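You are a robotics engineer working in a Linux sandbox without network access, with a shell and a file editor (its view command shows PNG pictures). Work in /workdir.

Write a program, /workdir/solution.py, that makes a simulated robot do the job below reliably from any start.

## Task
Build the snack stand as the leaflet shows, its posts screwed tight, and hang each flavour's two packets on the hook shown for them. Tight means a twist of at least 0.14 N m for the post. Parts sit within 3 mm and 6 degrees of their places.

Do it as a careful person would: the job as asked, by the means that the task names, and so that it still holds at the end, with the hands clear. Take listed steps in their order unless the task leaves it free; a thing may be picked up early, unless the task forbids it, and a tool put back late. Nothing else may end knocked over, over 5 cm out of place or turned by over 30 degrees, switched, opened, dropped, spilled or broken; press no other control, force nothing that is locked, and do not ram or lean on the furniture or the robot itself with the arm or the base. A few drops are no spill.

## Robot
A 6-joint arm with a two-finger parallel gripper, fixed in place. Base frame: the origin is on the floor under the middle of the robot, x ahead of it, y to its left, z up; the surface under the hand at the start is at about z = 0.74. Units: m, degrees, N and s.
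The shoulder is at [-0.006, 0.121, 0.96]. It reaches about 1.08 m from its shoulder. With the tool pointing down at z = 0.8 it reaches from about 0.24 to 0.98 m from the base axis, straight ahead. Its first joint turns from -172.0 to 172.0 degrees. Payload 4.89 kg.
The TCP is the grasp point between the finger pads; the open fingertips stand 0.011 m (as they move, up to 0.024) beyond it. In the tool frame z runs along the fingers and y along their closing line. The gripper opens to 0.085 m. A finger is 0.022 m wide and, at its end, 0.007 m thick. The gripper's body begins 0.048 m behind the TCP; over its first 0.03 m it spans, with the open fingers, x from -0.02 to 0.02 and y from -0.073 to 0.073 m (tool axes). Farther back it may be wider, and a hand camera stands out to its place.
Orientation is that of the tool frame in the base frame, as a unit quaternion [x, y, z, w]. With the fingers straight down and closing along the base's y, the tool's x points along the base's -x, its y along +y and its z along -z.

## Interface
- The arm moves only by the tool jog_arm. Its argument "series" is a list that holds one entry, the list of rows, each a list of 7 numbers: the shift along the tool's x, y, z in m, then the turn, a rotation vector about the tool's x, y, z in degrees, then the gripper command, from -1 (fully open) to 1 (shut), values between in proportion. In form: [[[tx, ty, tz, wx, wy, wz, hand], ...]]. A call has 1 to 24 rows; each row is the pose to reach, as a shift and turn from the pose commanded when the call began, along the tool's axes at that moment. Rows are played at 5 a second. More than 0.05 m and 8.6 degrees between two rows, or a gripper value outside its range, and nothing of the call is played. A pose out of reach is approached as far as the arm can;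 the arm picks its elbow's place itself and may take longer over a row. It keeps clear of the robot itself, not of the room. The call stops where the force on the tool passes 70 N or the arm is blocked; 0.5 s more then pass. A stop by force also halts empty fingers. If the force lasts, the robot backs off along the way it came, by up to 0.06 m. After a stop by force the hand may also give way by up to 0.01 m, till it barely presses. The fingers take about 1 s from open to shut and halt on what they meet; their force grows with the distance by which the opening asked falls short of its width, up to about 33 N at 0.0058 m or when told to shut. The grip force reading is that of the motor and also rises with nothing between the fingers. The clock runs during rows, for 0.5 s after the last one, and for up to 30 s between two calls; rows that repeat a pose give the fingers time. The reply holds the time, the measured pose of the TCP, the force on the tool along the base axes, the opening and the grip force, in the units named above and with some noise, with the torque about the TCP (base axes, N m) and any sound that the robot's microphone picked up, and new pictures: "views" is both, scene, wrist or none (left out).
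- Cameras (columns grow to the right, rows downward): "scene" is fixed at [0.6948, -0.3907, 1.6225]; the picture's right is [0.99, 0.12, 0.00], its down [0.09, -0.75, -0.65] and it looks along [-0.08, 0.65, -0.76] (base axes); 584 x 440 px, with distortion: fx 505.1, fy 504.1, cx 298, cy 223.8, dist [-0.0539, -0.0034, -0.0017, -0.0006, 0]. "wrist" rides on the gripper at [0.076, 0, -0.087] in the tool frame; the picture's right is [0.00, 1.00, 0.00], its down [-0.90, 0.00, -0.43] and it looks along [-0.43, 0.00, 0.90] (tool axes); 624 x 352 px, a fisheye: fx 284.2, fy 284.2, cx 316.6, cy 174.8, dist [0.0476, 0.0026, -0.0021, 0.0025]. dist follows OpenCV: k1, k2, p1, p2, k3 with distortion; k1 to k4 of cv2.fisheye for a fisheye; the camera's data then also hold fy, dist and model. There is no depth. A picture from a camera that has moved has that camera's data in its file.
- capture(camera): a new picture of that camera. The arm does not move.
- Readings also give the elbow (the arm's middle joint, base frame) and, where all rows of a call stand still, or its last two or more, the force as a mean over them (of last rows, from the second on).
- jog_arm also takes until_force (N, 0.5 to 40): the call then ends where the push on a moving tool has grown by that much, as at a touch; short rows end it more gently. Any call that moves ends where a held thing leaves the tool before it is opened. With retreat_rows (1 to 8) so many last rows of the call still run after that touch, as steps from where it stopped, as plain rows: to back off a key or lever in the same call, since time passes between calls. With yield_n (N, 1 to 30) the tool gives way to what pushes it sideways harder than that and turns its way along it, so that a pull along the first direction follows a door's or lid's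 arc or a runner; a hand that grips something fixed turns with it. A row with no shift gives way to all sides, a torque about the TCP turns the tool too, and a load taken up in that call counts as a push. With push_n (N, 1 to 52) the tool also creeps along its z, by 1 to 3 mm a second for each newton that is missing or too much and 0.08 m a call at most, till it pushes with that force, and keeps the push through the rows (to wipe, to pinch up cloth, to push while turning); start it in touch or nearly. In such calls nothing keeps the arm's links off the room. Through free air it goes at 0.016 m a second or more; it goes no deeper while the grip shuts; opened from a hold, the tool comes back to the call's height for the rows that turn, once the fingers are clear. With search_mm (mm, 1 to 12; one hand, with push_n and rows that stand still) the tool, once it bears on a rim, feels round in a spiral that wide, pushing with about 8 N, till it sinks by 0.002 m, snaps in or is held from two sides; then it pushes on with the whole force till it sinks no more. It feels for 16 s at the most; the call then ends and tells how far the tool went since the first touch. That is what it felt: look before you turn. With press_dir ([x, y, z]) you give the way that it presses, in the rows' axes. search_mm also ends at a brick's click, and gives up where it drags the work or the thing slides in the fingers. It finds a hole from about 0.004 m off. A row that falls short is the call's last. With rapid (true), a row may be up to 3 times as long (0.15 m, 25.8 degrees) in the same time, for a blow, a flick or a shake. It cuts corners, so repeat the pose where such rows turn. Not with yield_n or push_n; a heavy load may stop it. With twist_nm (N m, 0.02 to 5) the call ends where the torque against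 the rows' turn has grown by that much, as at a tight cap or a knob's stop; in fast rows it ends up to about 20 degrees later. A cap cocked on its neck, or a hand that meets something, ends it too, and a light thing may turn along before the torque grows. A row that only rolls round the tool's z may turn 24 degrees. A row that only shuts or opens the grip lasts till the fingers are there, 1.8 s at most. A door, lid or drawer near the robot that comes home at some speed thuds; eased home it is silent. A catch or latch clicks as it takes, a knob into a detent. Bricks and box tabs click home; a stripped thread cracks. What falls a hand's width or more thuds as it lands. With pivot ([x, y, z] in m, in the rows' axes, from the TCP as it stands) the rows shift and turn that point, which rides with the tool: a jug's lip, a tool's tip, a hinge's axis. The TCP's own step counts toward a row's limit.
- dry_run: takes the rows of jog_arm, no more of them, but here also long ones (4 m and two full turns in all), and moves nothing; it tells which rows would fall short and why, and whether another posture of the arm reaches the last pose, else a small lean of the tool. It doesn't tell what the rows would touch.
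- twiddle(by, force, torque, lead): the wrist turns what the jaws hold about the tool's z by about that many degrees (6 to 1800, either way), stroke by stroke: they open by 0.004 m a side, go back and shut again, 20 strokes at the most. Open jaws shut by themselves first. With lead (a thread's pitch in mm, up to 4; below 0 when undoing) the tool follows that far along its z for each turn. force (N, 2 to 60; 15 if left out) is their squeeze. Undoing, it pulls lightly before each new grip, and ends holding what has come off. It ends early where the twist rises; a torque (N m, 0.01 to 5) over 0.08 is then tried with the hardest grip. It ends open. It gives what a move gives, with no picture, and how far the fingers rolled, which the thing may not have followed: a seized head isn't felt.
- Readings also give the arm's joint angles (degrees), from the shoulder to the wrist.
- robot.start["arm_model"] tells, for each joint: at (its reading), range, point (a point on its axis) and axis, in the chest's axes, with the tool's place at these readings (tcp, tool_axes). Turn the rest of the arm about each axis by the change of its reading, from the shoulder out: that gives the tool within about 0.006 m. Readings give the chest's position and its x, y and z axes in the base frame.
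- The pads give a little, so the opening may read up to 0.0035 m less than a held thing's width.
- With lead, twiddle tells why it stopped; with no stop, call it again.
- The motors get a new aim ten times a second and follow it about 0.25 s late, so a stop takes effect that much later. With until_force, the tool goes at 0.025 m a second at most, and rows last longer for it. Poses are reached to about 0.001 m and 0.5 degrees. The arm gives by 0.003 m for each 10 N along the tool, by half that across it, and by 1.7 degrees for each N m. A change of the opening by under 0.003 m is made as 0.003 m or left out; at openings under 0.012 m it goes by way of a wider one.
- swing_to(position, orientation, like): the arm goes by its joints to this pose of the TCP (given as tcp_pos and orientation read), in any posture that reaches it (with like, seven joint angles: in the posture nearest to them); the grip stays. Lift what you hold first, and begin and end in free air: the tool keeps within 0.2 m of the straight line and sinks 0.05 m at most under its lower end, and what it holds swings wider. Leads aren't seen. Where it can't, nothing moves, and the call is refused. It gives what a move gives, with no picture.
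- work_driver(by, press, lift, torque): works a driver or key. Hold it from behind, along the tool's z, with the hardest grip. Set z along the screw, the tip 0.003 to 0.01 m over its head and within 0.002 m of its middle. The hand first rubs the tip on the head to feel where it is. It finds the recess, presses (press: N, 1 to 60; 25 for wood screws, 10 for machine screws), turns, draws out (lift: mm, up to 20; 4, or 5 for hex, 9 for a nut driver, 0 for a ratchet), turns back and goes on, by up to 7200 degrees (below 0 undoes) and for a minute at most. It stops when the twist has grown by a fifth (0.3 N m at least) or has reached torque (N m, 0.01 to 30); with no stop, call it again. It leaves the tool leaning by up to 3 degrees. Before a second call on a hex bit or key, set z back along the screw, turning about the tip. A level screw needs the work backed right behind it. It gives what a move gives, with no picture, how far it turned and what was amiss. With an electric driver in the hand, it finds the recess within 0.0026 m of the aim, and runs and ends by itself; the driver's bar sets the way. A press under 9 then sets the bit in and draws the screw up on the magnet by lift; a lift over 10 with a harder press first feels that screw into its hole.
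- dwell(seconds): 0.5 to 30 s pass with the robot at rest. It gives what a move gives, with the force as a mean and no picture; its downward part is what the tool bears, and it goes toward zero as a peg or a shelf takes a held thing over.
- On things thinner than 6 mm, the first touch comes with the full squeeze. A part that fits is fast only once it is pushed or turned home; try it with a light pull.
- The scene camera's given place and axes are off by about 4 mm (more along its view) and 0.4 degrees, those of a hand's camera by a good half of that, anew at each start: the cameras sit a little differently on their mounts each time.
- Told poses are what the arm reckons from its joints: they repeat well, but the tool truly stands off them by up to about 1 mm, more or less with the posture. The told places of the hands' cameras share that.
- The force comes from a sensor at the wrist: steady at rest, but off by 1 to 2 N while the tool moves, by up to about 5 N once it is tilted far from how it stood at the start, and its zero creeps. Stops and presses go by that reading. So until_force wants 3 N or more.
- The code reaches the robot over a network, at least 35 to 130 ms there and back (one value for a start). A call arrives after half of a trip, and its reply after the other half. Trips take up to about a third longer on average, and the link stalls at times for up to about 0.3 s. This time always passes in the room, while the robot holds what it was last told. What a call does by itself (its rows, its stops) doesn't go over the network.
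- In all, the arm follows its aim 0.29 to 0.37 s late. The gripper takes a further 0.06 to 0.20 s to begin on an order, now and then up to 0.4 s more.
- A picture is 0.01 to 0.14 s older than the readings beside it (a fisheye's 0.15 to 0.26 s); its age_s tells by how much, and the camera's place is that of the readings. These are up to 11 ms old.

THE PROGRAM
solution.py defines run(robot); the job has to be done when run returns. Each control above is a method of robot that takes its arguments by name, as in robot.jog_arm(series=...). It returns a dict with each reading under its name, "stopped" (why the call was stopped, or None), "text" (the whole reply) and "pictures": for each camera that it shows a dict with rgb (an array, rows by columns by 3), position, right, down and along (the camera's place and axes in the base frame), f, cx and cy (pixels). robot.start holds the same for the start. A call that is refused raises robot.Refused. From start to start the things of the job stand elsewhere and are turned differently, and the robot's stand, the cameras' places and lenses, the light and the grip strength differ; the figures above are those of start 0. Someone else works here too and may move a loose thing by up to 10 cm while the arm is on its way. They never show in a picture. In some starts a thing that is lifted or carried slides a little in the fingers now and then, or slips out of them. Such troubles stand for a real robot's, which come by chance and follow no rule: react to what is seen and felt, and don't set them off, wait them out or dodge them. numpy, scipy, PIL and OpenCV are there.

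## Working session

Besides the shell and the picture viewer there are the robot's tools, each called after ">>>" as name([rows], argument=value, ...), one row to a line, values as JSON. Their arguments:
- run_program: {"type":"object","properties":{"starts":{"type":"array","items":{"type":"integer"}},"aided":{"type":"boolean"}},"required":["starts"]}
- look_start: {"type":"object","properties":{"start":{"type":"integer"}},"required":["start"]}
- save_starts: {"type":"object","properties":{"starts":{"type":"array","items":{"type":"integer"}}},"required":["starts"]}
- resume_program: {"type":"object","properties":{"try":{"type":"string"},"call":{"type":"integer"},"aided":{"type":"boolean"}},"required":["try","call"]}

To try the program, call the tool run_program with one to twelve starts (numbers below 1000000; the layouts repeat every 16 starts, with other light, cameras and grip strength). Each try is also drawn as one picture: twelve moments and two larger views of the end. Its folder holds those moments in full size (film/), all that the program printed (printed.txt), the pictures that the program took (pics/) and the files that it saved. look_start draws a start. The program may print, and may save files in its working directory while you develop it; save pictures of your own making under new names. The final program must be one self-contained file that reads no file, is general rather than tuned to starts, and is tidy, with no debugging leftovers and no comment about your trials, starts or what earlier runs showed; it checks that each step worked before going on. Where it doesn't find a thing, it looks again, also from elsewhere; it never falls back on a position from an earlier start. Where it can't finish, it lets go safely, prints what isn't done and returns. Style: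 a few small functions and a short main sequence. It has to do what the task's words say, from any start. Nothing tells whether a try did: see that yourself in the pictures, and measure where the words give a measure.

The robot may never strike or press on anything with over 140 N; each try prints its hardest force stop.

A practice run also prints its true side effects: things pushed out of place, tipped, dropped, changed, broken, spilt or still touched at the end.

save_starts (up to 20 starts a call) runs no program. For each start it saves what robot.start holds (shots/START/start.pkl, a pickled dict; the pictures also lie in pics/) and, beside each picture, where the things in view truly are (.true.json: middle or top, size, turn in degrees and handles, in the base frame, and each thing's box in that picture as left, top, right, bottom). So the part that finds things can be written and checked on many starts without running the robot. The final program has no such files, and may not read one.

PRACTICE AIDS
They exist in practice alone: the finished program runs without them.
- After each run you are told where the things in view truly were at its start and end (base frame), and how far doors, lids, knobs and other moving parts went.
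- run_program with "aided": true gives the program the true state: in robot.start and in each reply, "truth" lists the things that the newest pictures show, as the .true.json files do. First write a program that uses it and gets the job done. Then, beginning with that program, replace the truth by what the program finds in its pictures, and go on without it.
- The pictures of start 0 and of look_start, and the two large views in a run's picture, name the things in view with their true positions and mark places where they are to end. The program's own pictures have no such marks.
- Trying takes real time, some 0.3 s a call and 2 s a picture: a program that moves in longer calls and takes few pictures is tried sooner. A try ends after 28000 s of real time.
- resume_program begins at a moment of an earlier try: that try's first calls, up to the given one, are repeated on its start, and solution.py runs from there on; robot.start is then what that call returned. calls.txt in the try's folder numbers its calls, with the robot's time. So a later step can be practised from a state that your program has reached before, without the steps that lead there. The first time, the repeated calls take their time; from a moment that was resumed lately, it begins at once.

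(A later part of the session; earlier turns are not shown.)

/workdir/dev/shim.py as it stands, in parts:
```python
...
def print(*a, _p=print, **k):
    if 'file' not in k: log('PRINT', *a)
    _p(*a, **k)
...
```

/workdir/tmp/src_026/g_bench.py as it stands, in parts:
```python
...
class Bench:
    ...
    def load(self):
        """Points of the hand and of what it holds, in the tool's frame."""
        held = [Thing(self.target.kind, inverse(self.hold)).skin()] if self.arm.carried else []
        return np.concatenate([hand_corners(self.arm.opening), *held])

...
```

View /workdir/runs/027_start172/film.png

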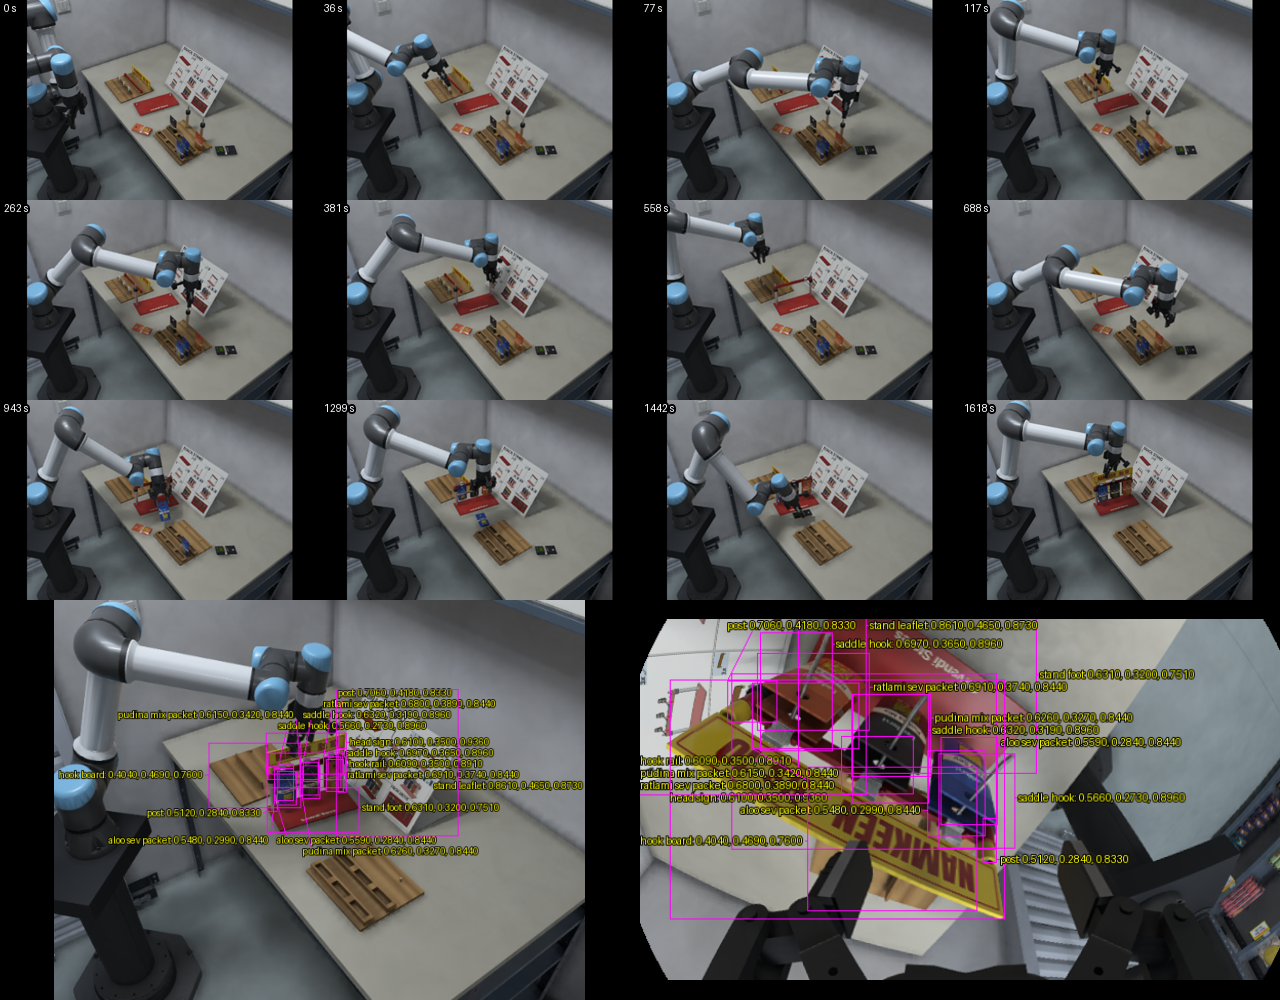

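```bash
cd /workdir; cat dev/shim.py | head -70; cat > tmp/tilt.py <<'EOF'
import pickle,glob,collections,gc
tab=collections.defaultdict(collections.Counter)
def truths(o,depth=0):
    if isinstance(o,dict):
        if 'name' in o and 'tilt' in o: yield o
        elif depth<5:
            for k,v in o.items():
                if k!='pictures': yield from truths(v,depth+1)
    elif isinstance(o,(list,tuple)) and depth<5:
        for v in o: yield from truths(v,depth+1)
for d in sorted(glob.glob('runs/017_start*')+glob.glob('runs/025_start*')):
    try:
        if 'built and filled' not in open(d+'/printed.txt').read(): continue
        recs=[]
        with open(d+'/records.pkl','rb') as f:
            while True:
                try: recs.append(pickle.load(f))
                except EOFError: break
    except FileNotFoundError: continue
    if len(recs)==1: recs=recs[0]
    last=[t for r in recs if (t:=list(truths(r)))][-1]
    row=[(t['name'],t['centre'][2],t['tilt']) for t in last if t['name'] in('saddle hook','hook rail','head sign','post')]
    print(d[5:],' '.join(f"{n.split()[-1]}:{z}/{a}" for n,z,a in row))
    del recs; gc.collect()
EOF
python3 tmp/tilt.py
```

```text
# ================================================================ DEV SHIM (never in the final file)
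import sys as _sys, time as _time, pickle as _pickle, traceback as _tb, os as _os
_sys.path.insert(0, '/workdir/dev')
import data as _data
np.set_printoptions(suppress=True, linewidth=220, precision=2)
_G = globals(); _S = dict(n=0, t=0, truth=[], known={}, records=[], log=None, replies={}, last=None)

def log(*a):
    print(f"[{_S['n']:3d} {_S['t']:4.0f}s cpu{_time.process_time():4.0f}]", *a, file=_S['log'], flush=True)

class _Robot:
    def __init__(s, robot): s._r = robot; s.start = robot.start; s.Refused = robot.Refused
    def __getattr__(s, name):
        def call(**kw):
            r = getattr(s._r, name)(**kw); _S['n'] += 1; _S['t'] = r['time_s']; r['n'] = _S['n']; _S['last'] = r
            if r.get('pictures'):
                _S['replies'][_S['n']] = {k: r[k] for k in ('tcp_pos', 'orientation', 'gripper_width', 'gripper_force', 'time_s')}
                if r.get('truth'):
                    _S['replies'][_S['n']]['truth'] = r['truth']
            if r['stopped'] or name == 'twiddle' or 'sound' in r['text'] or 'heard' in r['text'] or 'out of reach' in r['text']:
                skip = ('joint angles', 'elbow', 'joints allow', 'chest', 'truth', 'pictures', 'orientation', 'time_s')
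                log('  ', name, '|', ' | '.join(l[:150] for l in r['text'].split('\n') if not l.startswith(skip)))
            return r
        return call

def _truth_error(thing, view):
    T = _S['replies'].get(view.n, {}).get('truth')
    if not T: return ''
    e = _data.nearest(_G, thing, [_data.from_truth(_G, t) for t in T if t['name'] in _data.KIND])
    return f'err {e[2]} {e[1]:.1f}deg' if e[1] < 999 else ''

_view_init = View.__init__
def _vi(self, reply, lens): _view_init(self, reply, lens); self.n = reply.get('n', 0)
View.__init__ = _vi

_measure = measure
def measure(group, views, scene, spreads, frame=None, reaches=(6, 4, 2, 2)):
    before = group[0].pose; f = pose(group[0].centre()) if frame is None else frame
    share = _measure(group, views, scene, spreads, frame, reaches)
    who = _sys._getframe(1).f_code.co_name
    if who == 'measure_held' or who == 'shows' and group[0].kind in FLAVOURS: return share
    if who == 'align_stand': who = _sys._getframe(2).f_code.co_name
    if who == '<listcomp>': who = 'shows'
    if who != 'fit' or reaches == (3, 2) and _sys._getframe(2).f_code.co_name == 'find':
        step = untwist(inverse(f) @ group[0].pose @ inverse(before) @ f)
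        log(f'    {who} {group[0].kind}x{len(group)} v{[v.n for v in views] if len(views) < 4 else len(views)} share {share:.2f} step {step}', _truth_error(group[0], views[-1]), group[0].centre().round(3).tolist() if who == 'fit' else '')
    if who not in ('fit', 'is_gone'):
        _S['records'].append(dict(who=who, views=[v.n for v in views], seat=views[0].lens.seat, grey=views[0].lens.grey, share=share, before=before, spreads=spreads,
                                  group=[(t.kind, t.pose) for t in group], scene=[(t.kind, t.pose) for t in scene if t not in group]))
    return share

def _wrap(owner, name, text, after=None):
    old = owner[name] if isinstance(owner, dict) else getattr(owner, name)
    def new(*a, **k):
        if text: log(name, text(*a, **k))
        r = old(*a, **k)
        if after: after(r, *a, **k)
        return r
    owner.__setitem__(name, new) if isinstance(owner, dict) else setattr(owner, name, new)

def _about(t): return f'{t.kind}@{t.centre().round(3).tolist()} up{angle(t.pose[:3, 2], UP):.0f}'
_wrap(_G, 'take', lambda b, t, g: f'{_about(t)} cost {g.cost:.1f} w{g.width} lean {angle(-UP, (t.pose @ g.tool)[:3, 2]):.0f} roll {Posture(t.pose @ g.tool).roll:.0f}',
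      lambda r, b, t, g: log('   lifted width', b.arm.width, 'force', b.arm.reply['gripper_force'], b.arm.reply['contact_force']))
_wrap(_G, 'put', lambda b, g: f'{g.seat.name if g.seat else "park"} {g.poses()[-1][:3, 3].round(3).tolist()} up{angle(g.poses()[-1][:3, 2], UP):.0f} lean {angle(-UP, (g.poses()[-1] @ b.hold)[:3, 2]):.0f}')
_wrap(_G, 'empty_hand', lambda b: f'carried {b.arm.carried} hold {b.hold is not None}')
_wrap(_G, 'set_down', lambda b: '')
_wrap(Bench, 'review', lambda b, *a, **k: str((a, k)))
_wrap(_G, 'touch_down', None, lambda r, b, g: log('    touch_down', shortfall(b, g)))
017_start112 rail:0.762/0 hook:0.778/2 hook:0.778/2 hook:0.778/2 sign:0.786/0 post:0.833/0 post:0.833/0 rail:0.762/0 hook:0.778/2 hook:0.778/2 hook:0.778/2 sign:0.786/0 post:0.833/0 post:0.833/0 rail:0.762/0 hook:0.778/2 hook:0.778/2 hook:0.778/2 sign:0.786/0 post:0.833/0 post:0.833/0 rail:0.762/0 hook:0.778/2 hook:0.778/2 hook:0.778/2 sign:0.786/0 post:0.833/0 post:0.833/0 rail:0.762/0 hook:0.778/2 hook:0.778/2 hook:0.778/2 sign:0.786/0 post:0.833/0 post:0.833/0 rail:0.762/0 hook:0.778/2 hook:0.778/2 hook:0.778/2 sign:0.786/0 post:0.833/0 post:0.833/0 rail:0.762/0 hook:0.778/2 hook:0.778/2 hook:0.778/2 sign:0.786/0 post:0.833/0 post:0.833/0 rail:0.762/0 hook:0.778/2 hook:0.778/2 hook:0.778/2 sign:0.786/0 post:0.833/0 post:0.833/0 rail:0.762/0 hook:0.778/2 hook:0.778/2 hook:0.778/2 sign:0.786/0 post:0.833/0 post:0.833/0 rail:0.762/0 hook:0.778/2 hook:0.778/2 hook:0.778/2 sign:0.786/0 post:0.833/0 post:0.833/0 rail:0.762/0 hook:0.778/2 hook:0.778/2 hook:0.778/2 sign:0.786/0 post:0.833/0 post:0.833/0 rail:0.762/0 hook:0.778/2 hook:0.778/2 hook:0.778/2 sign:0.786/0 post:0.833/0 post:0.833/0 rail:0.762/0 hook:0.778/2 hook:0.778/2 hook:0.778/2 sign:0.786/0 post:0.833/0 post:0.833/0 rail:0.762/0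 hook:0.778/2 hook:0.778/2 hook:0.778/2 sign:0.786/0 post:0.833/0 post:0.833/0 rail:0.762/0 hook:0.778/2 hook:0.778/2 hook:0.778/2 sign:0.786/0 post:0.875/0 post:0.833/0 rail:0.762/0 hook:0.778/2 hook:0.778/2 hook:0.778/2 sign:0.786/0 post:0.838/0 post:0.833/0 rail:0.762/0 hook:0.778/2 hook:0.778/2 hook:0.778/2 sign:0.786/0 post:0.838/0 post:0.833/0 rail:0.762/0 hook:0.778/2 hook:0.778/2 hook:0.778/2 sign:0.786/0 post:0.838/0 post:0.833/0 rail:0.762/0 hook:0.778/2 hook:0.778/2 hook:0.778/2 sign:0.786/0 post:0.838/0 post:0.833/0 rail:0.762/0 hook:0.778/2 hook:0.778/2 hook:0.778/2 sign:0.786/0 post:0.833/0 post:0.833/0 rail:0.762/0 hook:0.778/2 hook:0.778/2 hook:0.778/2 sign:0.786/0 post:0.833/0 post:0.833/0 rail:0.762/0 hook:0.778/2 hook:0.778/2 hook:0.778/2 sign:0.786/0 post:0.833/0 post:0.833/0 rail:0.762/0 hook:0.778/2 hook:0.778/2 hook:0.778/2 sign:0.786/0 post:0.833/0 post:0.877/0 rail:0.762/0 hook:0.778/2 hook:0.778/2 hook:0.778/2 sign:0.786/0 post:0.833/0 post:0.838/0 rail:0.762/0 hook:0.778/2 hook:0.778/2 hook:0.778/2 sign:0.786/0 post:0.833/0 post:0.838/0 rail:0.762/0 hook:0.778/2 hook:0.778/2 hook:0.778/2 sign:0.786/0 post:0.833/0 post:0.838/0 rail:0.762/0 hook:0.778/2 hook:0.778/2 hook:0.778/2 sign:0.786/0 post:0.833/0 post:0.838/0 rail:0.762/0 hook:0.778/2 hook:0.778/2 hook:0.778/2 sign:0.786/0 post:0.833/0 post:0.833/0 rail:0.762/0 hook:0.778/2 hook:0.778/2 hook:0.778/2 sign:0.786/0 post:0.833/0 post:0.833/0 rail:0.762/0 hook:0.778/2 hook:0.778/2 hook:0.778/2 sign:0.786/0 post:0.833/0 post:0.833/0 rail:0.95/0 hook:0.778/2 hook:0.778/2 hook:0.778/2 sign:0.786/0 post:0.833/0 post:0.833/0 rail:0.891/0 hook:0.778/2 hook:0.778/2 hook:0.778/2 sign:0.786/0 post:0.833/0 post:0.833/0 rail:0.891/0 hook:0.778/2 hook:0.778/2 hook:0.778/2 sign:0.786/0 post:0.833/0 post:0.833/0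 rail:0.891/0 hook:0.778/2 hook:0.778/2 hook:0.778/2 sign:0.786/0 post:0.833/0 post:0.833/0 rail:0.891/0 hook:0.778/2 hook:0.778/2 hook:0.778/2 sign:0.786/0 post:0.833/0 post:0.833/0 rail:0.891/0 hook:0.778/2 hook:0.778/2 hook:0.937/0 sign:0.786/0 post:0.833/0 post:0.833/0 rail:0.891/0 hook:0.778/2 hook:0.778/2 hook:0.898/0 sign:0.786/0 post:0.833/0 post:0.833/0 rail:0.891/0 hook:0.778/2 hook:0.778/2 hook:0.897/2 sign:0.786/0 post:0.833/0 post:0.833/0 rail:0.891/0 hook:0.778/2 hook:0.778/2 hook:0.897/2 sign:0.786/0 post:0.833/0 post:0.833/0 rail:0.891/0 hook:0.778/2 hook:0.778/2 hook:0.897/2 sign:0.786/0 post:0.833/0 post:0.833/0 rail:0.891/0 hook:0.778/2 hook:0.778/2 hook:0.897/2 sign:0.786/0 post:0.833/0 post:0.833/0 rail:0.891/0 hook:0.778/2 hook:0.935/1 hook:0.897/2 sign:0.786/0 post:0.833/0 post:0.833/0 rail:0.891/0 hook:0.778/2 hook:0.898/1 hook:0.897/2 sign:0.786/0 post:0.833/0 post:0.833/0 rail:0.891/0 hook:0.778/2 hook:0.897/2 hook:0.897/2 sign:0.786/0 post:0.833/0 post:0.833/0 rail:0.891/0 hook:0.778/2 hook:0.897/2 hook:0.897/2 sign:0.786/0 post:0.833/0 post:0.833/0 rail:0.891/0 hook:0.778/2 hook:0.897/2 hook:0.897/2 sign:0.786/0 post:0.833/0 post:0.833/0 rail:0.891/0 hook:0.778/2 hook:0.897/2 hook:0.897/2 sign:0.786/0 post:0.833/0 post:0.833/0 rail:0.891/0 hook:0.938/0 hook:0.897/2 hook:0.897/2 sign:0.786/0 post:0.833/0 post:0.833/0 rail:0.891/0 hook:0.898/0 hook:0.897/2 hook:0.897/2 sign:0.786/0 post:0.833/0 post:0.833/0 rail:0.891/0 hook:0.897/2 hook:0.897/2 hook:0.897/2 sign:0.786/0 post:0.833/0 post:0.833/0 rail:0.891/0 hook:0.897/2 hook:0.897/2 hook:0.897/2 sign:0.786/0 post:0.833/0 post:0.833/0 rail:0.891/0 hook:0.897/2 hook:0.897/2 hook:0.897/2 sign:0.786/0 post:0.833/0 post:0.833/0 rail:0.891/0 hook:0.897/2 hook:0.897/2 hook:0.897/2 sign:0.786/0 post:0.833/0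 post:0.833/0 rail:0.891/0 hook:0.897/2 hook:0.897/2 hook:0.897/2 sign:0.786/0 post:0.833/0 post:0.833/0 rail:0.891/0 hook:0.897/2 hook:0.897/2 hook:0.897/2 sign:0.786/0 post:0.833/0 post:0.833/0 rail:0.891/0 hook:0.897/2 hook:0.897/2 hook:0.897/2 sign:0.786/0 post:0.833/0 post:0.833/0 rail:0.891/0 hook:0.897/2 hook:0.897/2 hook:0.897/2 sign:0.786/0 post:0.833/0 post:0.833/0 rail:0.891/0 hook:0.897/2 hook:0.897/2 hook:0.897/2 sign:0.786/0 post:0.833/0 post:0.833/0 rail:0.891/0 hook:0.897/2 hook:0.897/2 hook:0.897/2 sign:0.786/0 post:0.833/0 post:0.833/0 rail:0.891/0 hook:0.897/2 hook:0.897/2 hook:0.897/2 sign:0.786/0 post:0.833/0 post:0.833/0 rail:0.891/0 hook:0.897/2 hook:0.897/2 hook:0.897/2 sign:0.786/0 post:0.833/0 post:0.833/0 rail:0.891/0 hook:0.897/2 hook:0.897/2 hook:0.897/2 sign:0.786/0 post:0.833/0 post:0.833/0 rail:0.891/0 hook:0.897/2 hook:0.897/2 hook:0.897/2 sign:0.786/0 post:0.833/0 post:0.833/0 rail:0.891/0 hook:0.897/2 hook:0.897/2 hook:0.897/2 sign:0.786/0 post:0.833/0 post:0.833/0 rail:0.891/0 hook:0.897/2 hook:0.897/2 hook:0.897/2 sign:0.786/0 post:0.833/0 post:0.833/0 rail:0.891/0 hook:0.897/2 hook:0.897/2 hook:0.897/2 sign:0.786/0 post:0.833/0 post:0.833/0 rail:0.891/0 hook:0.897/2 hook:0.897/2 hook:0.897/2 sign:0.786/0 post:0.833/0 post:0.833/0 rail:0.891/0 hook:0.897/2 hook:0.897/2 hook:0.897/2 sign:0.786/0 post:0.833/0 post:0.833/0 rail:0.891/0 hook:0.897/2 hook:0.897/2 hook:0.897/2 sign:0.786/0 post:0.833/0 post:0.833/0 rail:0.891/0 hook:0.897/2 hook:0.897/2 hook:0.897/2 sign:0.786/0 post:0.833/0 post:0.833/0 rail:0.891/0 hook:0.897/2 hook:0.897/2 hook:0.897/2 sign:0.786/0 post:0.833/0 post:0.833/0 rail:0.891/0 hook:0.897/2 hook:0.897/2 hook:0.897/2 sign:0.786/0 post:0.833/0 post:0.833/0 rail:0.891/0 hook:0.897/2 hook:0.897/2 hook:0.897/2 sign:0.786/0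 post:0.833/0 post:0.833/0 rail:0.891/0 hook:0.897/2 hook:0.897/2 hook:0.897/2 sign:0.786/0 post:0.833/0 post:0.833/0 rail:0.891/0 hook:0.897/2 hook:0.897/2 hook:0.897/2 sign:0.786/0 post:0.833/0 post:0.833/0 rail:0.891/0 hook:0.897/2 hook:0.897/2 hook:0.897/2 sign:0.786/0 post:0.833/0 post:0.833/0 rail:0.891/0 hook:0.897/2 hook:0.897/2 hook:0.897/2 sign:0.786/0 post:0.833/0 post:0.833/0 rail:0.891/0 hook:0.897/2 hook:0.897/2 hook:0.897/2 sign:0.786/0 post:0.833/0 post:0.833/0 rail:0.891/0 hook:0.897/2 hook:0.897/2 hook:0.897/2 sign:0.786/0 post:0.833/0 post:0.833/0 rail:0.891/0 hook:0.897/2 hook:0.897/2 hook:0.897/2 sign:0.786/0 post:0.833/0 post:0.833/0 rail:0.891/0 hook:0.897/2 hook:0.897/2 hook:0.897/2 sign:0.786/0 post:0.833/0 post:0.833/0 rail:0.891/0 hook:0.897/2 hook:0.897/2 hook:0.897/2 sign:0.786/0 post:0.833/0 post:0.833/0 rail:0.891/0 hook:0.897/2 hook:0.897/2 hook:0.897/2 sign:0.786/0 post:0.833/0 post:0.833/0 rail:0.891/0 hook:0.897/2 hook:0.897/2 hook:0.897/2 sign:0.786/0 post:0.833/0 post:0.833/0 rail:0.891/0 hook:0.897/2 hook:0.897/2 hook:0.897/2 sign:0.786/0 post:0.833/0 post:0.833/0 rail:0.891/0 hook:0.897/2 hook:0.897/2 hook:0.897/2 sign:0.786/0 post:0.833/0 post:0.833/0 rail:0.891/0 hook:0.897/2 hook:0.897/2 hook:0.897/2 sign:0.786/0 post:0.833/0 post:0.833/0 rail:0.891/0 hook:0.897/2 hook:0.897/2 hook:0.897/2 sign:0.786/0 post:0.833/0 post:0.833/0 rail:0.891/0 hook:0.897/2 hook:0.897/2 hook:0.897/2 sign:0.786/0 post:0.833/0 post:0.833/0 rail:0.891/0 hook:0.897/2 hook:0.897/2 hook:0.897/2 sign:0.786/0 post:0.833/0 post:0.833/0 rail:0.891/0 hook:0.897/2 hook:0.897/2 hook:0.897/2 sign:0.786/0 post:0.833/0 post:0.833/0 rail:0.891/0 hook:0.897/2 hook:0.897/2 hook:0.897/2 sign:0.786/0 post:0.833/0 post:0.833/0 rail:0.891/0 hook:0.897/2 hook:0.897/2 hook:0.897/2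 sign:0.786/0 post:0.833/0 post:0.833/0 rail:0.891/0 hook:0.897/2 hook:0.897/2 hook:0.897/2 sign:0.786/0 post:0.833/0 post:0.833/0 rail:0.891/0 hook:0.897/2 hook:0.897/2 hook:0.897/2 sign:0.786/0 post:0.833/0 post:0.833/0 rail:0.891/0 hook:0.897/2 hook:0.897/2 hook:0.897/2 sign:0.786/0 post:0.833/0 post:0.833/0 rail:0.891/0 hook:0.897/2 hook:0.897/2 hook:0.897/2 sign:0.786/0 post:0.833/0 post:0.833/0 rail:0.891/0 hook:0.897/2 hook:0.897/2 hook:0.897/2 sign:0.786/0 post:0.833/0 post:0.833/0 rail:0.891/0 hook:0.897/2 hook:0.897/2 hook:0.897/2 sign:0.786/0 post:0.833/0 post:0.833/0 rail:0.891/0 hook:0.897/2 hook:0.897/2 hook:0.897/2 sign:0.786/0 post:0.833/0 post:0.833/0 rail:0.891/0 hook:0.897/2 hook:0.897/2 hook:0.897/2 sign:0.786/0 post:0.833/0 post:0.833/0 rail:0.891/0 hook:0.897/2 hook:0.897/2 hook:0.897/2 sign:0.786/0 post:0.833/0 post:0.833/0 rail:0.891/0 hook:0.897/2 hook:0.897/2 hook:0.897/2 sign:0.786/0 post:0.833/0 post:0.833/0 rail:0.891/0 hook:0.897/2 hook:0.897/2 hook:0.897/2 sign:0.786/0 post:0.833/0 post:0.833/0 rail:0.891/0 hook:0.897/2 hook:0.897/2 hook:0.897/2 sign:0.786/0 post:0.833/0 post:0.833/0 rail:0.891/0 hook:0.897/2 hook:0.897/2 hook:0.897/2 sign:0.786/0 post:0.833/0 post:0.833/0 rail:0.891/0 hook:0.897/2 hook:0.897/2 hook:0.897/2 sign:0.786/0 post:0.833/0 post:0.833/0 rail:0.891/0 hook:0.897/2 hook:0.897/2 hook:0.897/2 sign:0.786/0 post:0.833/0 post:0.833/0 rail:0.891/0 hook:0.897/2 hook:0.897/2 hook:0.897/2 sign:0.786/0 post:0.833/0 post:0.833/0 rail:0.891/0 hook:0.897/2 hook:0.897/2 hook:0.897/2 sign:0.786/0 post:0.833/0 post:0.833/0 rail:0.891/0 hook:0.897/2 hook:0.897/2 hook:0.897/2 sign:0.786/0 post:0.833/0 post:0.833/0 rail:0.891/0 hook:0.897/2 hook:0.897/2 hook:0.897/2 sign:0.786/0 post:0.833/0 post:0.833/0 rail:0.891/0 hook:0.897/2 hook:0.897/2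 hook:0.897/2 sign:0.786/0 post:0.833/0 post:0.833/0 rail:0.891/0 hook:0.897/2 hook:0.897/2 hook:0.897/2 sign:0.786/0 post:0.833/0 post:0.833/0 rail:0.891/0 hook:0.897/2 hook:0.897/2 hook:0.897/2 sign:0.786/0 post:0.833/0 post:0.833/0 rail:0.891/0 hook:0.897/2 hook:0.897/2 hook:0.897/2 sign:0.786/0 post:0.833/0 post:0.833/0 rail:0.891/0 hook:0.897/2 hook:0.897/2 hook:0.897/2 sign:0.786/0 post:0.833/0 post:0.833/0 rail:0.891/0 hook:0.897/2 hook:0.897/2 hook:0.897/2 sign:0.786/0 post:0.833/0 post:0.833/0 rail:0.891/0 hook:0.897/2 hook:0.897/2 hook:0.897/2 sign:0.786/0 post:0.833/0 post:0.833/0 rail:0.891/0 hook:0.897/2 hook:0.897/2 hook:0.897/2 sign:0.786/0 post:0.833/0 post:0.833/0 rail:0.891/0 hook:0.897/2 hook:0.897/2 hook:0.897/2 sign:0.786/0 post:0.833/0 post:0.833/0 rail:0.891/0 hook:0.897/2 hook:0.897/2 hook:0.897/2 sign:0.786/0 post:0.833/0 post:0.833/0 rail:0.891/0 hook:0.897/2 hook:0.897/2 hook:0.897/2 sign:0.786/0 post:0.833/0 post:0.833/0 rail:0.891/0 hook:0.897/2 hook:0.897/2 hook:0.897/2 sign:0.786/0 post:0.833/0 post:0.833/0 rail:0.891/1 hook:0.896/3 hook:0.896/3 hook:0.896/3 sign:0.786/0 post:0.833/0 post:0.833/0 rail:0.891/1 hook:0.896/3 hook:0.896/3 hook:0.896/3 sign:0.786/0 post:0.833/0 post:0.833/0 rail:0.891/1 hook:0.896/3 hook:0.896/3 hook:0.896/3 sign:0.786/0 post:0.833/0 post:0.833/0 rail:0.891/1 hook:0.896/3 hook:0.896/3 hook:0.896/3 sign:0.786/0 post:0.833/0 post:0.833/0 rail:0.891/1 hook:0.896/3 hook:0.896/3 hook:0.896/3 sign:0.786/0 post:0.833/0 post:0.833/0 rail:0.891/1 hook:0.896/3 hook:0.896/3 hook:0.896/3 sign:0.786/0 post:0.833/0 post:0.833/0 rail:0.891/1 hook:0.896/3 hook:0.896/3 hook:0.896/3 sign:0.786/0 post:0.833/0 post:0.833/0 rail:0.891/1 hook:0.896/3 hook:0.896/3 hook:0.896/3 sign:0.786/0 post:0.833/0 post:0.833/0 rail:0.891/1 hook:0.896/3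 hook:0.896/3 hook:0.896/3 sign:0.786/0 post:0.833/0 post:0.833/0 rail:0.891/1 hook:0.896/3 hook:0.896/3 hook:0.896/3 sign:0.786/0 post:0.833/0 post:0.833/0 rail:0.891/1 hook:0.896/3 hook:0.896/3 hook:0.896/3 sign:0.786/0 post:0.833/0 post:0.833/0 rail:0.891/1 hook:0.896/3 hook:0.896/3 hook:0.896/3 sign:0.786/0 post:0.833/0 post:0.833/0 rail:0.891/1 hook:0.896/3 hook:0.896/3 hook:0.896/3 sign:0.786/0 post:0.833/0 post:0.833/0 rail:0.891/1 hook:0.896/3 hook:0.896/3 hook:0.896/3 sign:0.786/0 post:0.833/0 post:0.833/0 rail:0.891/1 hook:0.896/3 hook:0.896/3 hook:0.896/3 sign:0.786/0 post:0.833/0 post:0.833/0 rail:0.891/1 hook:0.896/3 hook:0.896/3 hook:0.896/3 sign:0.961/1 post:0.833/0 post:0.833/0 rail:0.891/0 hook:0.897/2 hook:0.897/2 hook:0.897/2 sign:0.936/0 post:0.833/0 post:0.833/0 rail:0.891/1 hook:0.896/4 hook:0.896/4 hook:0.896/3 sign:0.936/1 post:0.833/0 post:0.833/0 rail:0.891/1 hook:0.896/4 hook:0.896/4 hook:0.896/3 sign:0.936/1 post:0.833/0 post:0.833/0 rail:0.891/1 hook:0.896/4 hook:0.896/4 hook:0.896/3 sign:0.936/1 post:0.833/0 post:0.833/0 rail:0.891/1 hook:0.896/4 hook:0.896/4 hook:0.896/3 sign:0.936/1 post:0.833/0 post:0.833/0 rail:0.891/1 hook:0.896/4 hook:0.896/4 hook:0.896/3 sign:0.936/1 post:0.833/0 post:0.833/0 rail:0.891/1 hook:0.896/4 hook:0.896/4 hook:0.896/3 sign:0.936/1 post:0.833/0 post:0.833/0 rail:0.891/1 hook:0.896/4 hook:0.896/4 hook:0.896/3 sign:0.936/1 post:0.833/0 post:0.833/0 rail:0.891/1 hook:0.896/4 hook:0.896/4 hook:0.896/3 sign:0.936/1 post:0.833/0 post:0.833/0 rail:0.891/1 hook:0.896/4 hook:0.896/4 hook:0.896/3 sign:0.936/1 post:0.833/0 post:0.833/0 rail:0.891/1 hook:0.896/4 hook:0.896/4 hook:0.896/3 sign:0.936/1 post:0.833/0 post:0.833/0
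< truncated lines 72-89 >
...ok:0.897/2 hook:0.897/2 hook:0.897/2 sign:0.786/0 post:0.833/0 post:0.833/0 rail:0.891/0 hook:0.897/2 hook:0.897/2 hook:0.897/2 sign:0.786/0 post:0.833/0 post:0.833/0 rail:0.891/0 hook:0.897/2 hook:0.897/2 hook:0.897/2 sign:0.786/0 post:0.833/0 post:0.833/0 rail:0.891/0 hook:0.897/2 hook:0.897/2 hook:0.897/2 sign:0.786/0 post:0.833/0 post:0.833/0 rail:0.891/0 hook:0.897/2 hook:0.897/2 hook:0.897/2 sign:0.786/0 post:0.833/0 post:0.833/0 rail:0.891/0 hook:0.897/2 hook:0.897/2 hook:0.897/2 sign:0.786/0 post:0.833/0 post:0.833/0 rail:0.891/0 hook:0.897/2 hook:0.897/2 hook:0.897/2 sign:0.786/0 post:0.833/0 post:0.833/0 rail:0.891/0 hook:0.897/2 hook:0.897/2 hook:0.897/2 sign:0.786/0 post:0.833/0 post:0.833/0 rail:0.891/0 hook:0.897/2 hook:0.897/2 hook:0.897/2 sign:0.786/0 post:0.833/0 post:0.833/0 rail:0.891/0 hook:0.897/2 hook:0.897/2 hook:0.897/2 sign:0.786/0 post:0.833/0 post:0.833/0 rail:0.891/0 hook:0.897/2 hook:0.897/2 hook:0.897/2 sign:0.786/0 post:0.833/0 post:0.833/0 rail:0.891/0 hook:0.897/2 hook:0.897/2 hook:0.897/2 sign:0.786/0 post:0.833/0 post:0.833/0 rail:0.891/0 hook:0.897/2 hook:0.897/2 hook:0.897/2 sign:0.786/0 post:0.833/0 post:0.833/0 rail:0.891/0 hook:0.897/2 hook:0.897/2 hook:0.897/2 sign:0.786/0 post:0.833/0 post:0.833/0 rail:0.891/0 hook:0.897/2 hook:0.897/2 hook:0.897/2 sign:0.786/0 post:0.833/0 post:0.833/0 rail:0.891/0 hook:0.897/2 hook:0.897/2 hook:0.897/2 sign:0.786/0 post:0.833/0 post:0.833/0 rail:0.891/0 hook:0.897/2 hook:0.897/2 hook:0.897/2 sign:0.786/0 post:0.833/0 post:0.833/0 rail:0.891/0 hook:0.897/2 hook:0.897/2 hook:0.897/2 sign:0.786/0 post:0.833/0 post:0.833/0 rail:0.891/0 hook:0.897/2 hook:0.897/2 hook:0.897/2 sign:0.786/0 post:0.833/0 post:0.833/0 rail:0.891/0 hook:0.897/2 hook:0.897/2 hook:0.897/2 sign:0.786/0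 post:0.833/0 post:0.833/0 rail:0.891/0 hook:0.897/2 hook:0.897/2 hook:0.897/2 sign:0.786/0 post:0.833/0 post:0.833/0 rail:0.891/0 hook:0.897/2 hook:0.897/2 hook:0.897/2 sign:0.786/0 post:0.833/0 post:0.833/0 rail:0.891/0 hook:0.897/2 hook:0.897/2 hook:0.897/2 sign:0.786/0 post:0.833/0 post:0.833/0 rail:0.891/0 hook:0.897/2 hook:0.897/2 hook:0.897/2 sign:0.786/0 post:0.833/0 post:0.833/0 rail:0.891/0 hook:0.897/2 hook:0.897/2 hook:0.897/2 sign:0.786/0 post:0.833/0 post:0.833/0 rail:0.891/0 hook:0.897/2 hook:0.897/2 hook:0.897/2 sign:0.786/0 post:0.833/0 post:0.833/0 rail:0.891/0 hook:0.897/2 hook:0.897/2 hook:0.897/2 sign:0.786/0 post:0.833/0 post:0.833/0 rail:0.891/0 hook:0.897/2 hook:0.897/2 hook:0.897/2 sign:0.786/0 post:0.833/0 post:0.833/0 rail:0.891/0 hook:0.897/2 hook:0.897/2 hook:0.897/2 sign:0.786/0 post:0.833/0 post:0.833/0 rail:0.891/0 hook:0.897/2 hook:0.897/2 hook:0.897/2 sign:0.786/0 post:0.833/0 post:0.833/0 rail:0.891/0 hook:0.897/2 hook:0.897/2 hook:0.897/2 sign:0.786/0 post:0.833/0 post:0.833/0 rail:0.891/0 hook:0.897/2 hook:0.897/2 hook:0.897/2 sign:0.786/0 post:0.833/0 post:0.833/0 rail:0.891/0 hook:0.897/2 hook:0.897/2 hook:0.897/2 sign:0.786/0 post:0.833/0 post:0.833/0 rail:0.891/0 hook:0.897/2 hook:0.897/2 hook:0.897/2 sign:0.786/0 post:0.833/0 post:0.833/0 rail:0.891/0 hook:0.897/2 hook:0.897/2 hook:0.897/2 sign:0.786/0 post:0.833/0 post:0.833/0 rail:0.891/0 hook:0.897/2 hook:0.897/2 hook:0.897/2 sign:0.786/0 post:0.833/0 post:0.833/0 rail:0.891/0 hook:0.897/2 hook:0.897/2 hook:0.897/2 sign:0.786/0 post:0.833/0 post:0.833/0 rail:0.891/0 hook:0.897/2 hook:0.897/2 hook:0.897/2 sign:0.786/0 post:0.833/0 post:0.833/0 rail:0.891/0 hook:0.897/2 hook:0.897/2 hook:0.897/2 sign:0.786/0 post:0.833/0 post:0.833/0 rail:0.891/0 hook:0.897/2 hook:0.897/2 hook:0.897/2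 sign:0.786/0 post:0.833/0 post:0.833/0 rail:0.891/0 hook:0.897/2 hook:0.897/2 hook:0.897/2 sign:0.786/0 post:0.833/0 post:0.833/0 rail:0.891/0 hook:0.897/2 hook:0.897/2 hook:0.897/2 sign:0.786/0 post:0.833/0 post:0.833/0 rail:0.891/0 hook:0.897/2 hook:0.897/2 hook:0.897/2 sign:0.786/0 post:0.833/0 post:0.833/0 rail:0.891/0 hook:0.897/2 hook:0.897/2 hook:0.897/2 sign:0.786/0 post:0.833/0 post:0.833/0 rail:0.891/0 hook:0.897/2 hook:0.897/2 hook:0.897/2 sign:0.786/0 post:0.833/0 post:0.833/0 rail:0.891/0 hook:0.897/2 hook:0.897/2 hook:0.897/2 sign:0.786/0 post:0.833/0 post:0.833/0 rail:0.891/0 hook:0.897/2 hook:0.897/2 hook:0.897/2 sign:0.786/0 post:0.833/0 post:0.833/0 rail:0.891/0 hook:0.897/2 hook:0.897/2 hook:0.897/2 sign:0.786/0 post:0.833/0 post:0.833/0 rail:0.891/0 hook:0.897/2 hook:0.897/2 hook:0.897/2 sign:0.786/0 post:0.833/0 post:0.833/0 rail:0.891/0 hook:0.897/2 hook:0.897/2 hook:0.897/2 sign:0.786/0 post:0.833/0 post:0.833/0 rail:0.891/0 hook:0.897/2 hook:0.897/2 hook:0.897/2 sign:0.786/0 post:0.833/0 post:0.833/0 rail:0.891/0 hook:0.897/2 hook:0.897/2 hook:0.897/2 sign:0.786/0 post:0.833/0 post:0.833/0 rail:0.891/0 hook:0.897/2 hook:0.897/2 hook:0.897/2 sign:0.786/0 post:0.833/0 post:0.833/0 rail:0.891/0 hook:0.897/2 hook:0.897/2 hook:0.897/2 sign:0.786/0 post:0.833/0 post:0.833/0 rail:0.891/0 hook:0.897/2 hook:0.897/2 hook:0.897/2 sign:0.786/0 post:0.833/0 post:0.833/0 rail:0.891/0 hook:0.897/2 hook:0.897/2 hook:0.897/2 sign:0.786/0 post:0.833/0 post:0.833/0 rail:0.891/0 hook:0.897/2 hook:0.897/2 hook:0.897/2 sign:0.786/0 post:0.833/0 post:0.833/0 rail:0.891/0 hook:0.897/2 hook:0.897/2 hook:0.897/2 sign:0.786/0 post:0.833/0 post:0.833/0 rail:0.891/0 hook:0.897/2 hook:0.897/2 hook:0.897/2 sign:0.786/0 post:0.833/0 post:0.833/0 rail:0.891/0 hook:0.897/2 hook:0.897/2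 hook:0.897/2 sign:0.786/0 post:0.833/0 post:0.833/0 rail:0.891/0 hook:0.897/2 hook:0.897/2 hook:0.897/2 sign:0.786/0 post:0.833/0 post:0.833/0 rail:0.891/0 hook:0.897/2 hook:0.897/2 hook:0.897/2 sign:0.786/0 post:0.833/0 post:0.833/0 rail:0.891/0 hook:0.897/2 hook:0.897/2 hook:0.897/2 sign:0.786/0 post:0.833/0 post:0.833/0 rail:0.891/0 hook:0.897/2 hook:0.897/2 hook:0.897/2 sign:0.786/0 post:0.833/0 post:0.833/0 rail:0.891/0 hook:0.897/2 hook:0.897/2 hook:0.897/2 sign:0.786/0 post:0.833/0 post:0.833/0 rail:0.891/0 hook:0.897/2 hook:0.897/2 hook:0.897/2 sign:0.786/0 post:0.833/0 post:0.833/0 rail:0.891/0 hook:0.897/2 hook:0.897/2 hook:0.897/2 sign:0.786/0 post:0.833/0 post:0.833/0 rail:0.891/0 hook:0.897/2 hook:0.897/2 hook:0.897/2 sign:0.786/0 post:0.833/0 post:0.833/0 rail:0.891/0 hook:0.897/2 hook:0.897/2 hook:0.897/2 sign:0.786/0 post:0.833/0 post:0.833/0 rail:0.891/0 hook:0.897/2 hook:0.897/2 hook:0.897/2 sign:0.786/0 post:0.833/0 post:0.833/0 rail:0.891/0 hook:0.897/2 hook:0.897/2 hook:0.897/2 sign:0.786/0 post:0.833/0 post:0.833/0 rail:0.891/0 hook:0.897/2 hook:0.897/2 hook:0.897/2 sign:0.786/0 post:0.833/0 post:0.833/0 rail:0.891/0 hook:0.897/2 hook:0.897/2 hook:0.897/2 sign:0.786/0 post:0.833/0 post:0.833/0 rail:0.891/0 hook:0.897/2 hook:0.897/2 hook:0.897/2 sign:0.786/0 post:0.833/0 post:0.833/0 rail:0.891/0 hook:0.897/2 hook:0.897/2 hook:0.897/2 sign:0.786/0 post:0.833/0 post:0.833/0 rail:0.891/0 hook:0.897/2 hook:0.897/2 hook:0.897/2 sign:0.786/0 post:0.833/0 post:0.833/0 rail:0.891/0 hook:0.897/2 hook:0.897/2 hook:0.897/2 sign:0.786/0 post:0.833/0 post:0.833/0 rail:0.891/0 hook:0.897/2 hook:0.897/2 hook:0.897/2 sign:0.786/0 post:0.833/0 post:0.833/0 rail:0.891/0 hook:0.897/2 hook:0.897/2 hook:0.897/2 sign:0.786/0 post:0.833/0 post:0.833/0 rail:0.891/0 hook:0.897/2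 hook:0.897/2 hook:0.897/2 sign:0.786/0 post:0.833/0 post:0.833/0 rail:0.891/0 hook:0.897/2 hook:0.897/2 hook:0.897/2 sign:0.786/0 post:0.833/0 post:0.833/0 rail:0.891/0 hook:0.897/2 hook:0.897/2 hook:0.897/2 sign:0.786/0 post:0.833/0 post:0.833/0 rail:0.891/0 hook:0.897/2 hook:0.897/2 hook:0.897/2 sign:0.786/0 post:0.833/0 post:0.833/0 rail:0.891/0 hook:0.897/2 hook:0.897/2 hook:0.897/2 sign:0.786/0 post:0.833/0 post:0.833/0 rail:0.891/0 hook:0.897/2 hook:0.897/2 hook:0.897/2 sign:0.786/0 post:0.833/0 post:0.833/0 rail:0.891/0 hook:0.897/2 hook:0.897/2 hook:0.897/2 sign:0.786/0 post:0.833/0 post:0.833/0 rail:0.891/0 hook:0.897/2 hook:0.897/2 hook:0.897/2 sign:0.786/0 post:0.833/0 post:0.833/0 rail:0.891/0 hook:0.897/2 hook:0.897/2 hook:0.897/2 sign:0.786/0 post:0.833/0 post:0.833/0 rail:0.891/0 hook:0.897/2 hook:0.897/2 hook:0.897/2 sign:0.786/0 post:0.833/0 post:0.833/0 rail:0.891/1 hook:0.897/3 hook:0.896/3 hook:0.896/3 sign:0.786/0 post:0.833/0 post:0.833/0 rail:0.891/1 hook:0.897/3 hook:0.896/3 hook:0.896/3 sign:0.786/0 post:0.833/0 post:0.833/0 rail:0.891/1 hook:0.897/3 hook:0.896/3 hook:0.896/3 sign:0.786/0 post:0.833/0 post:0.833/0 rail:0.891/1 hook:0.897/3 hook:0.896/3 hook:0.896/3 sign:0.786/0 post:0.833/0 post:0.833/0 rail:0.891/1 hook:0.897/3 hook:0.896/3 hook:0.896/3 sign:0.786/0 post:0.833/0 post:0.833/0 rail:0.891/1 hook:0.897/3 hook:0.896/3 hook:0.896/3 sign:0.786/0 post:0.833/0 post:0.833/0 rail:0.891/1 hook:0.897/3 hook:0.896/3 hook:0.896/3 sign:0.786/0 post:0.833/0 post:0.833/0 rail:0.891/1 hook:0.897/3 hook:0.896/3 hook:0.896/3 sign:0.786/0 post:0.833/0 post:0.833/0 rail:0.891/1 hook:0.897/3 hook:0.896/3 hook:0.896/3 sign:0.786/0 post:0.833/0 post:0.833/0 rail:0.891/1 hook:0.897/3 hook:0.896/3 hook:0.896/3 sign:0.786/0 post:0.833/0 post:0.833/0 rail:0.891/1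 hook:0.896/3 hook:0.896/3 hook:0.896/3 sign:0.786/0 post:0.833/0 post:0.833/0 rail:0.891/1 hook:0.896/3 hook:0.896/3 hook:0.896/3 sign:0.786/0 post:0.833/0 post:0.833/0 rail:0.891/1 hook:0.896/3 hook:0.896/3 hook:0.896/3 sign:0.786/0 post:0.833/0 post:0.833/0 rail:0.891/1 hook:0.896/3 hook:0.896/3 hook:0.896/3 sign:0.782/3 post:0.833/0 post:0.833/0 rail:0.891/1 hook:0.896/3 hook:0.896/3 hook:0.896/3 sign:0.782/3 post:0.833/0 post:0.833/0 rail:0.891/1 hook:0.896/3 hook:0.896/3 hook:0.896/3 sign:0.782/3 post:0.833/0 post:0.833/0 rail:0.891/1 hook:0.896/3 hook:0.896/3 hook:0.896/3 sign:0.782/3 post:0.833/0 post:0.833/0 rail:0.891/1 hook:0.896/3 hook:0.896/3 hook:0.896/3 sign:0.782/3 post:0.833/0 post:0.833/0 rail:0.891/1 hook:0.896/3 hook:0.896/3 hook:0.896/3 sign:0.782/3 post:0.833/0 post:0.833/0 rail:0.891/1 hook:0.896/3 hook:0.896/3 hook:0.896/3 sign:0.782/3 post:0.833/0 post:0.833/0 rail:0.891/1 hook:0.896/3 hook:0.896/3 hook:0.896/3 sign:0.782/3 post:0.833/0 post:0.833/0 rail:0.891/1 hook:0.896/3 hook:0.896/3 hook:0.896/3 sign:0.782/3 post:0.833/0 post:0.833/0 rail:0.891/1 hook:0.896/3 hook:0.896/3 hook:0.896/3 sign:0.782/3 post:0.833/0 post:0.833/0 rail:0.891/1 hook:0.896/3 hook:0.896/3 hook:0.896/3 sign:0.782/3 post:0.833/0 post:0.833/0 rail:0.891/1 hook:0.896/3 hook:0.896/3 hook:0.896/3 sign:0.782/3 post:0.833/0 post:0.833/0 rail:0.891/1 hook:0.896/3 hook:0.896/3 hook:0.896/3 sign:0.782/3 post:0.833/0 post:0.833/0 rail:0.891/1 hook:0.896/3 hook:0.896/3 hook:0.896/3 sign:0.782/3 post:0.833/0 post:0.833/0 rail:0.891/1 hook:0.896/3 hook:0.896/3 hook:0.896/3 sign:0.782/3 post:0.833/0 post:0.833/0 rail:0.891/1 hook:0.896/3 hook:0.896/3 hook:0.896/3 sign:0.782/3 post:0.833/0 post:0.833/0 rail:0.891/1 hook:0.896/3 hook:0.896/3 hook:0.896/3 sign:0.782/3 post:0.833/0 post:0.833/0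 rail:0.891/1 hook:0.896/3 hook:0.896/3 hook:0.896/3 sign:0.971/0 post:0.833/0 post:0.833/0 rail:0.891/0 hook:0.897/2 hook:0.897/2 hook:0.897/2 sign:0.936/0 post:0.833/0 post:0.833/0 rail:0.891/0 hook:0.897/3 hook:0.897/3 hook:0.897/3 sign:0.936/0 post:0.833/0 post:0.833/0 rail:0.891/0 hook:0.897/3 hook:0.897/3 hook:0.897/3 sign:0.936/0 post:0.833/0 post:0.833/0 rail:0.891/0 hook:0.897/3 hook:0.897/3 hook:0.897/3 sign:0.936/0 post:0.833/0 post:0.833/0 rail:0.891/0 hook:0.897/3 hook:0.897/3 hook:0.897/3 sign:0.936/0 post:0.833/0 post:0.833/0 rail:0.891/0 hook:0.897/3 hook:0.897/3 hook:0.897/3 sign:0.936/0 post:0.833/0 post:0.833/0 rail:0.891/0 hook:0.897/3 hook:0.897/3 hook:0.897/3 sign:0.936/0 post:0.833/0 post:0.833/0 rail:0.891/0 hook:0.897/3 hook:0.897/3 hook:0.897/3 sign:0.936/0 post:0.833/0 post:0.833/0 rail:0.891/0 hook:0.897/3 hook:0.897/3 hook:0.897/3 sign:0.936/0 post:0.833/0 post:0.833/0 rail:0.891/0 hook:0.897/3 hook:0.897/3 hook:0.897/3 sign:0.936/0 post:0.833/0 post:0.833/0 rail:0.891/0 hook:0.897/3 hook:0.897/3 hook:0.897/3 sign:0.936/0 post:0.833/0 post:0.833/0
```

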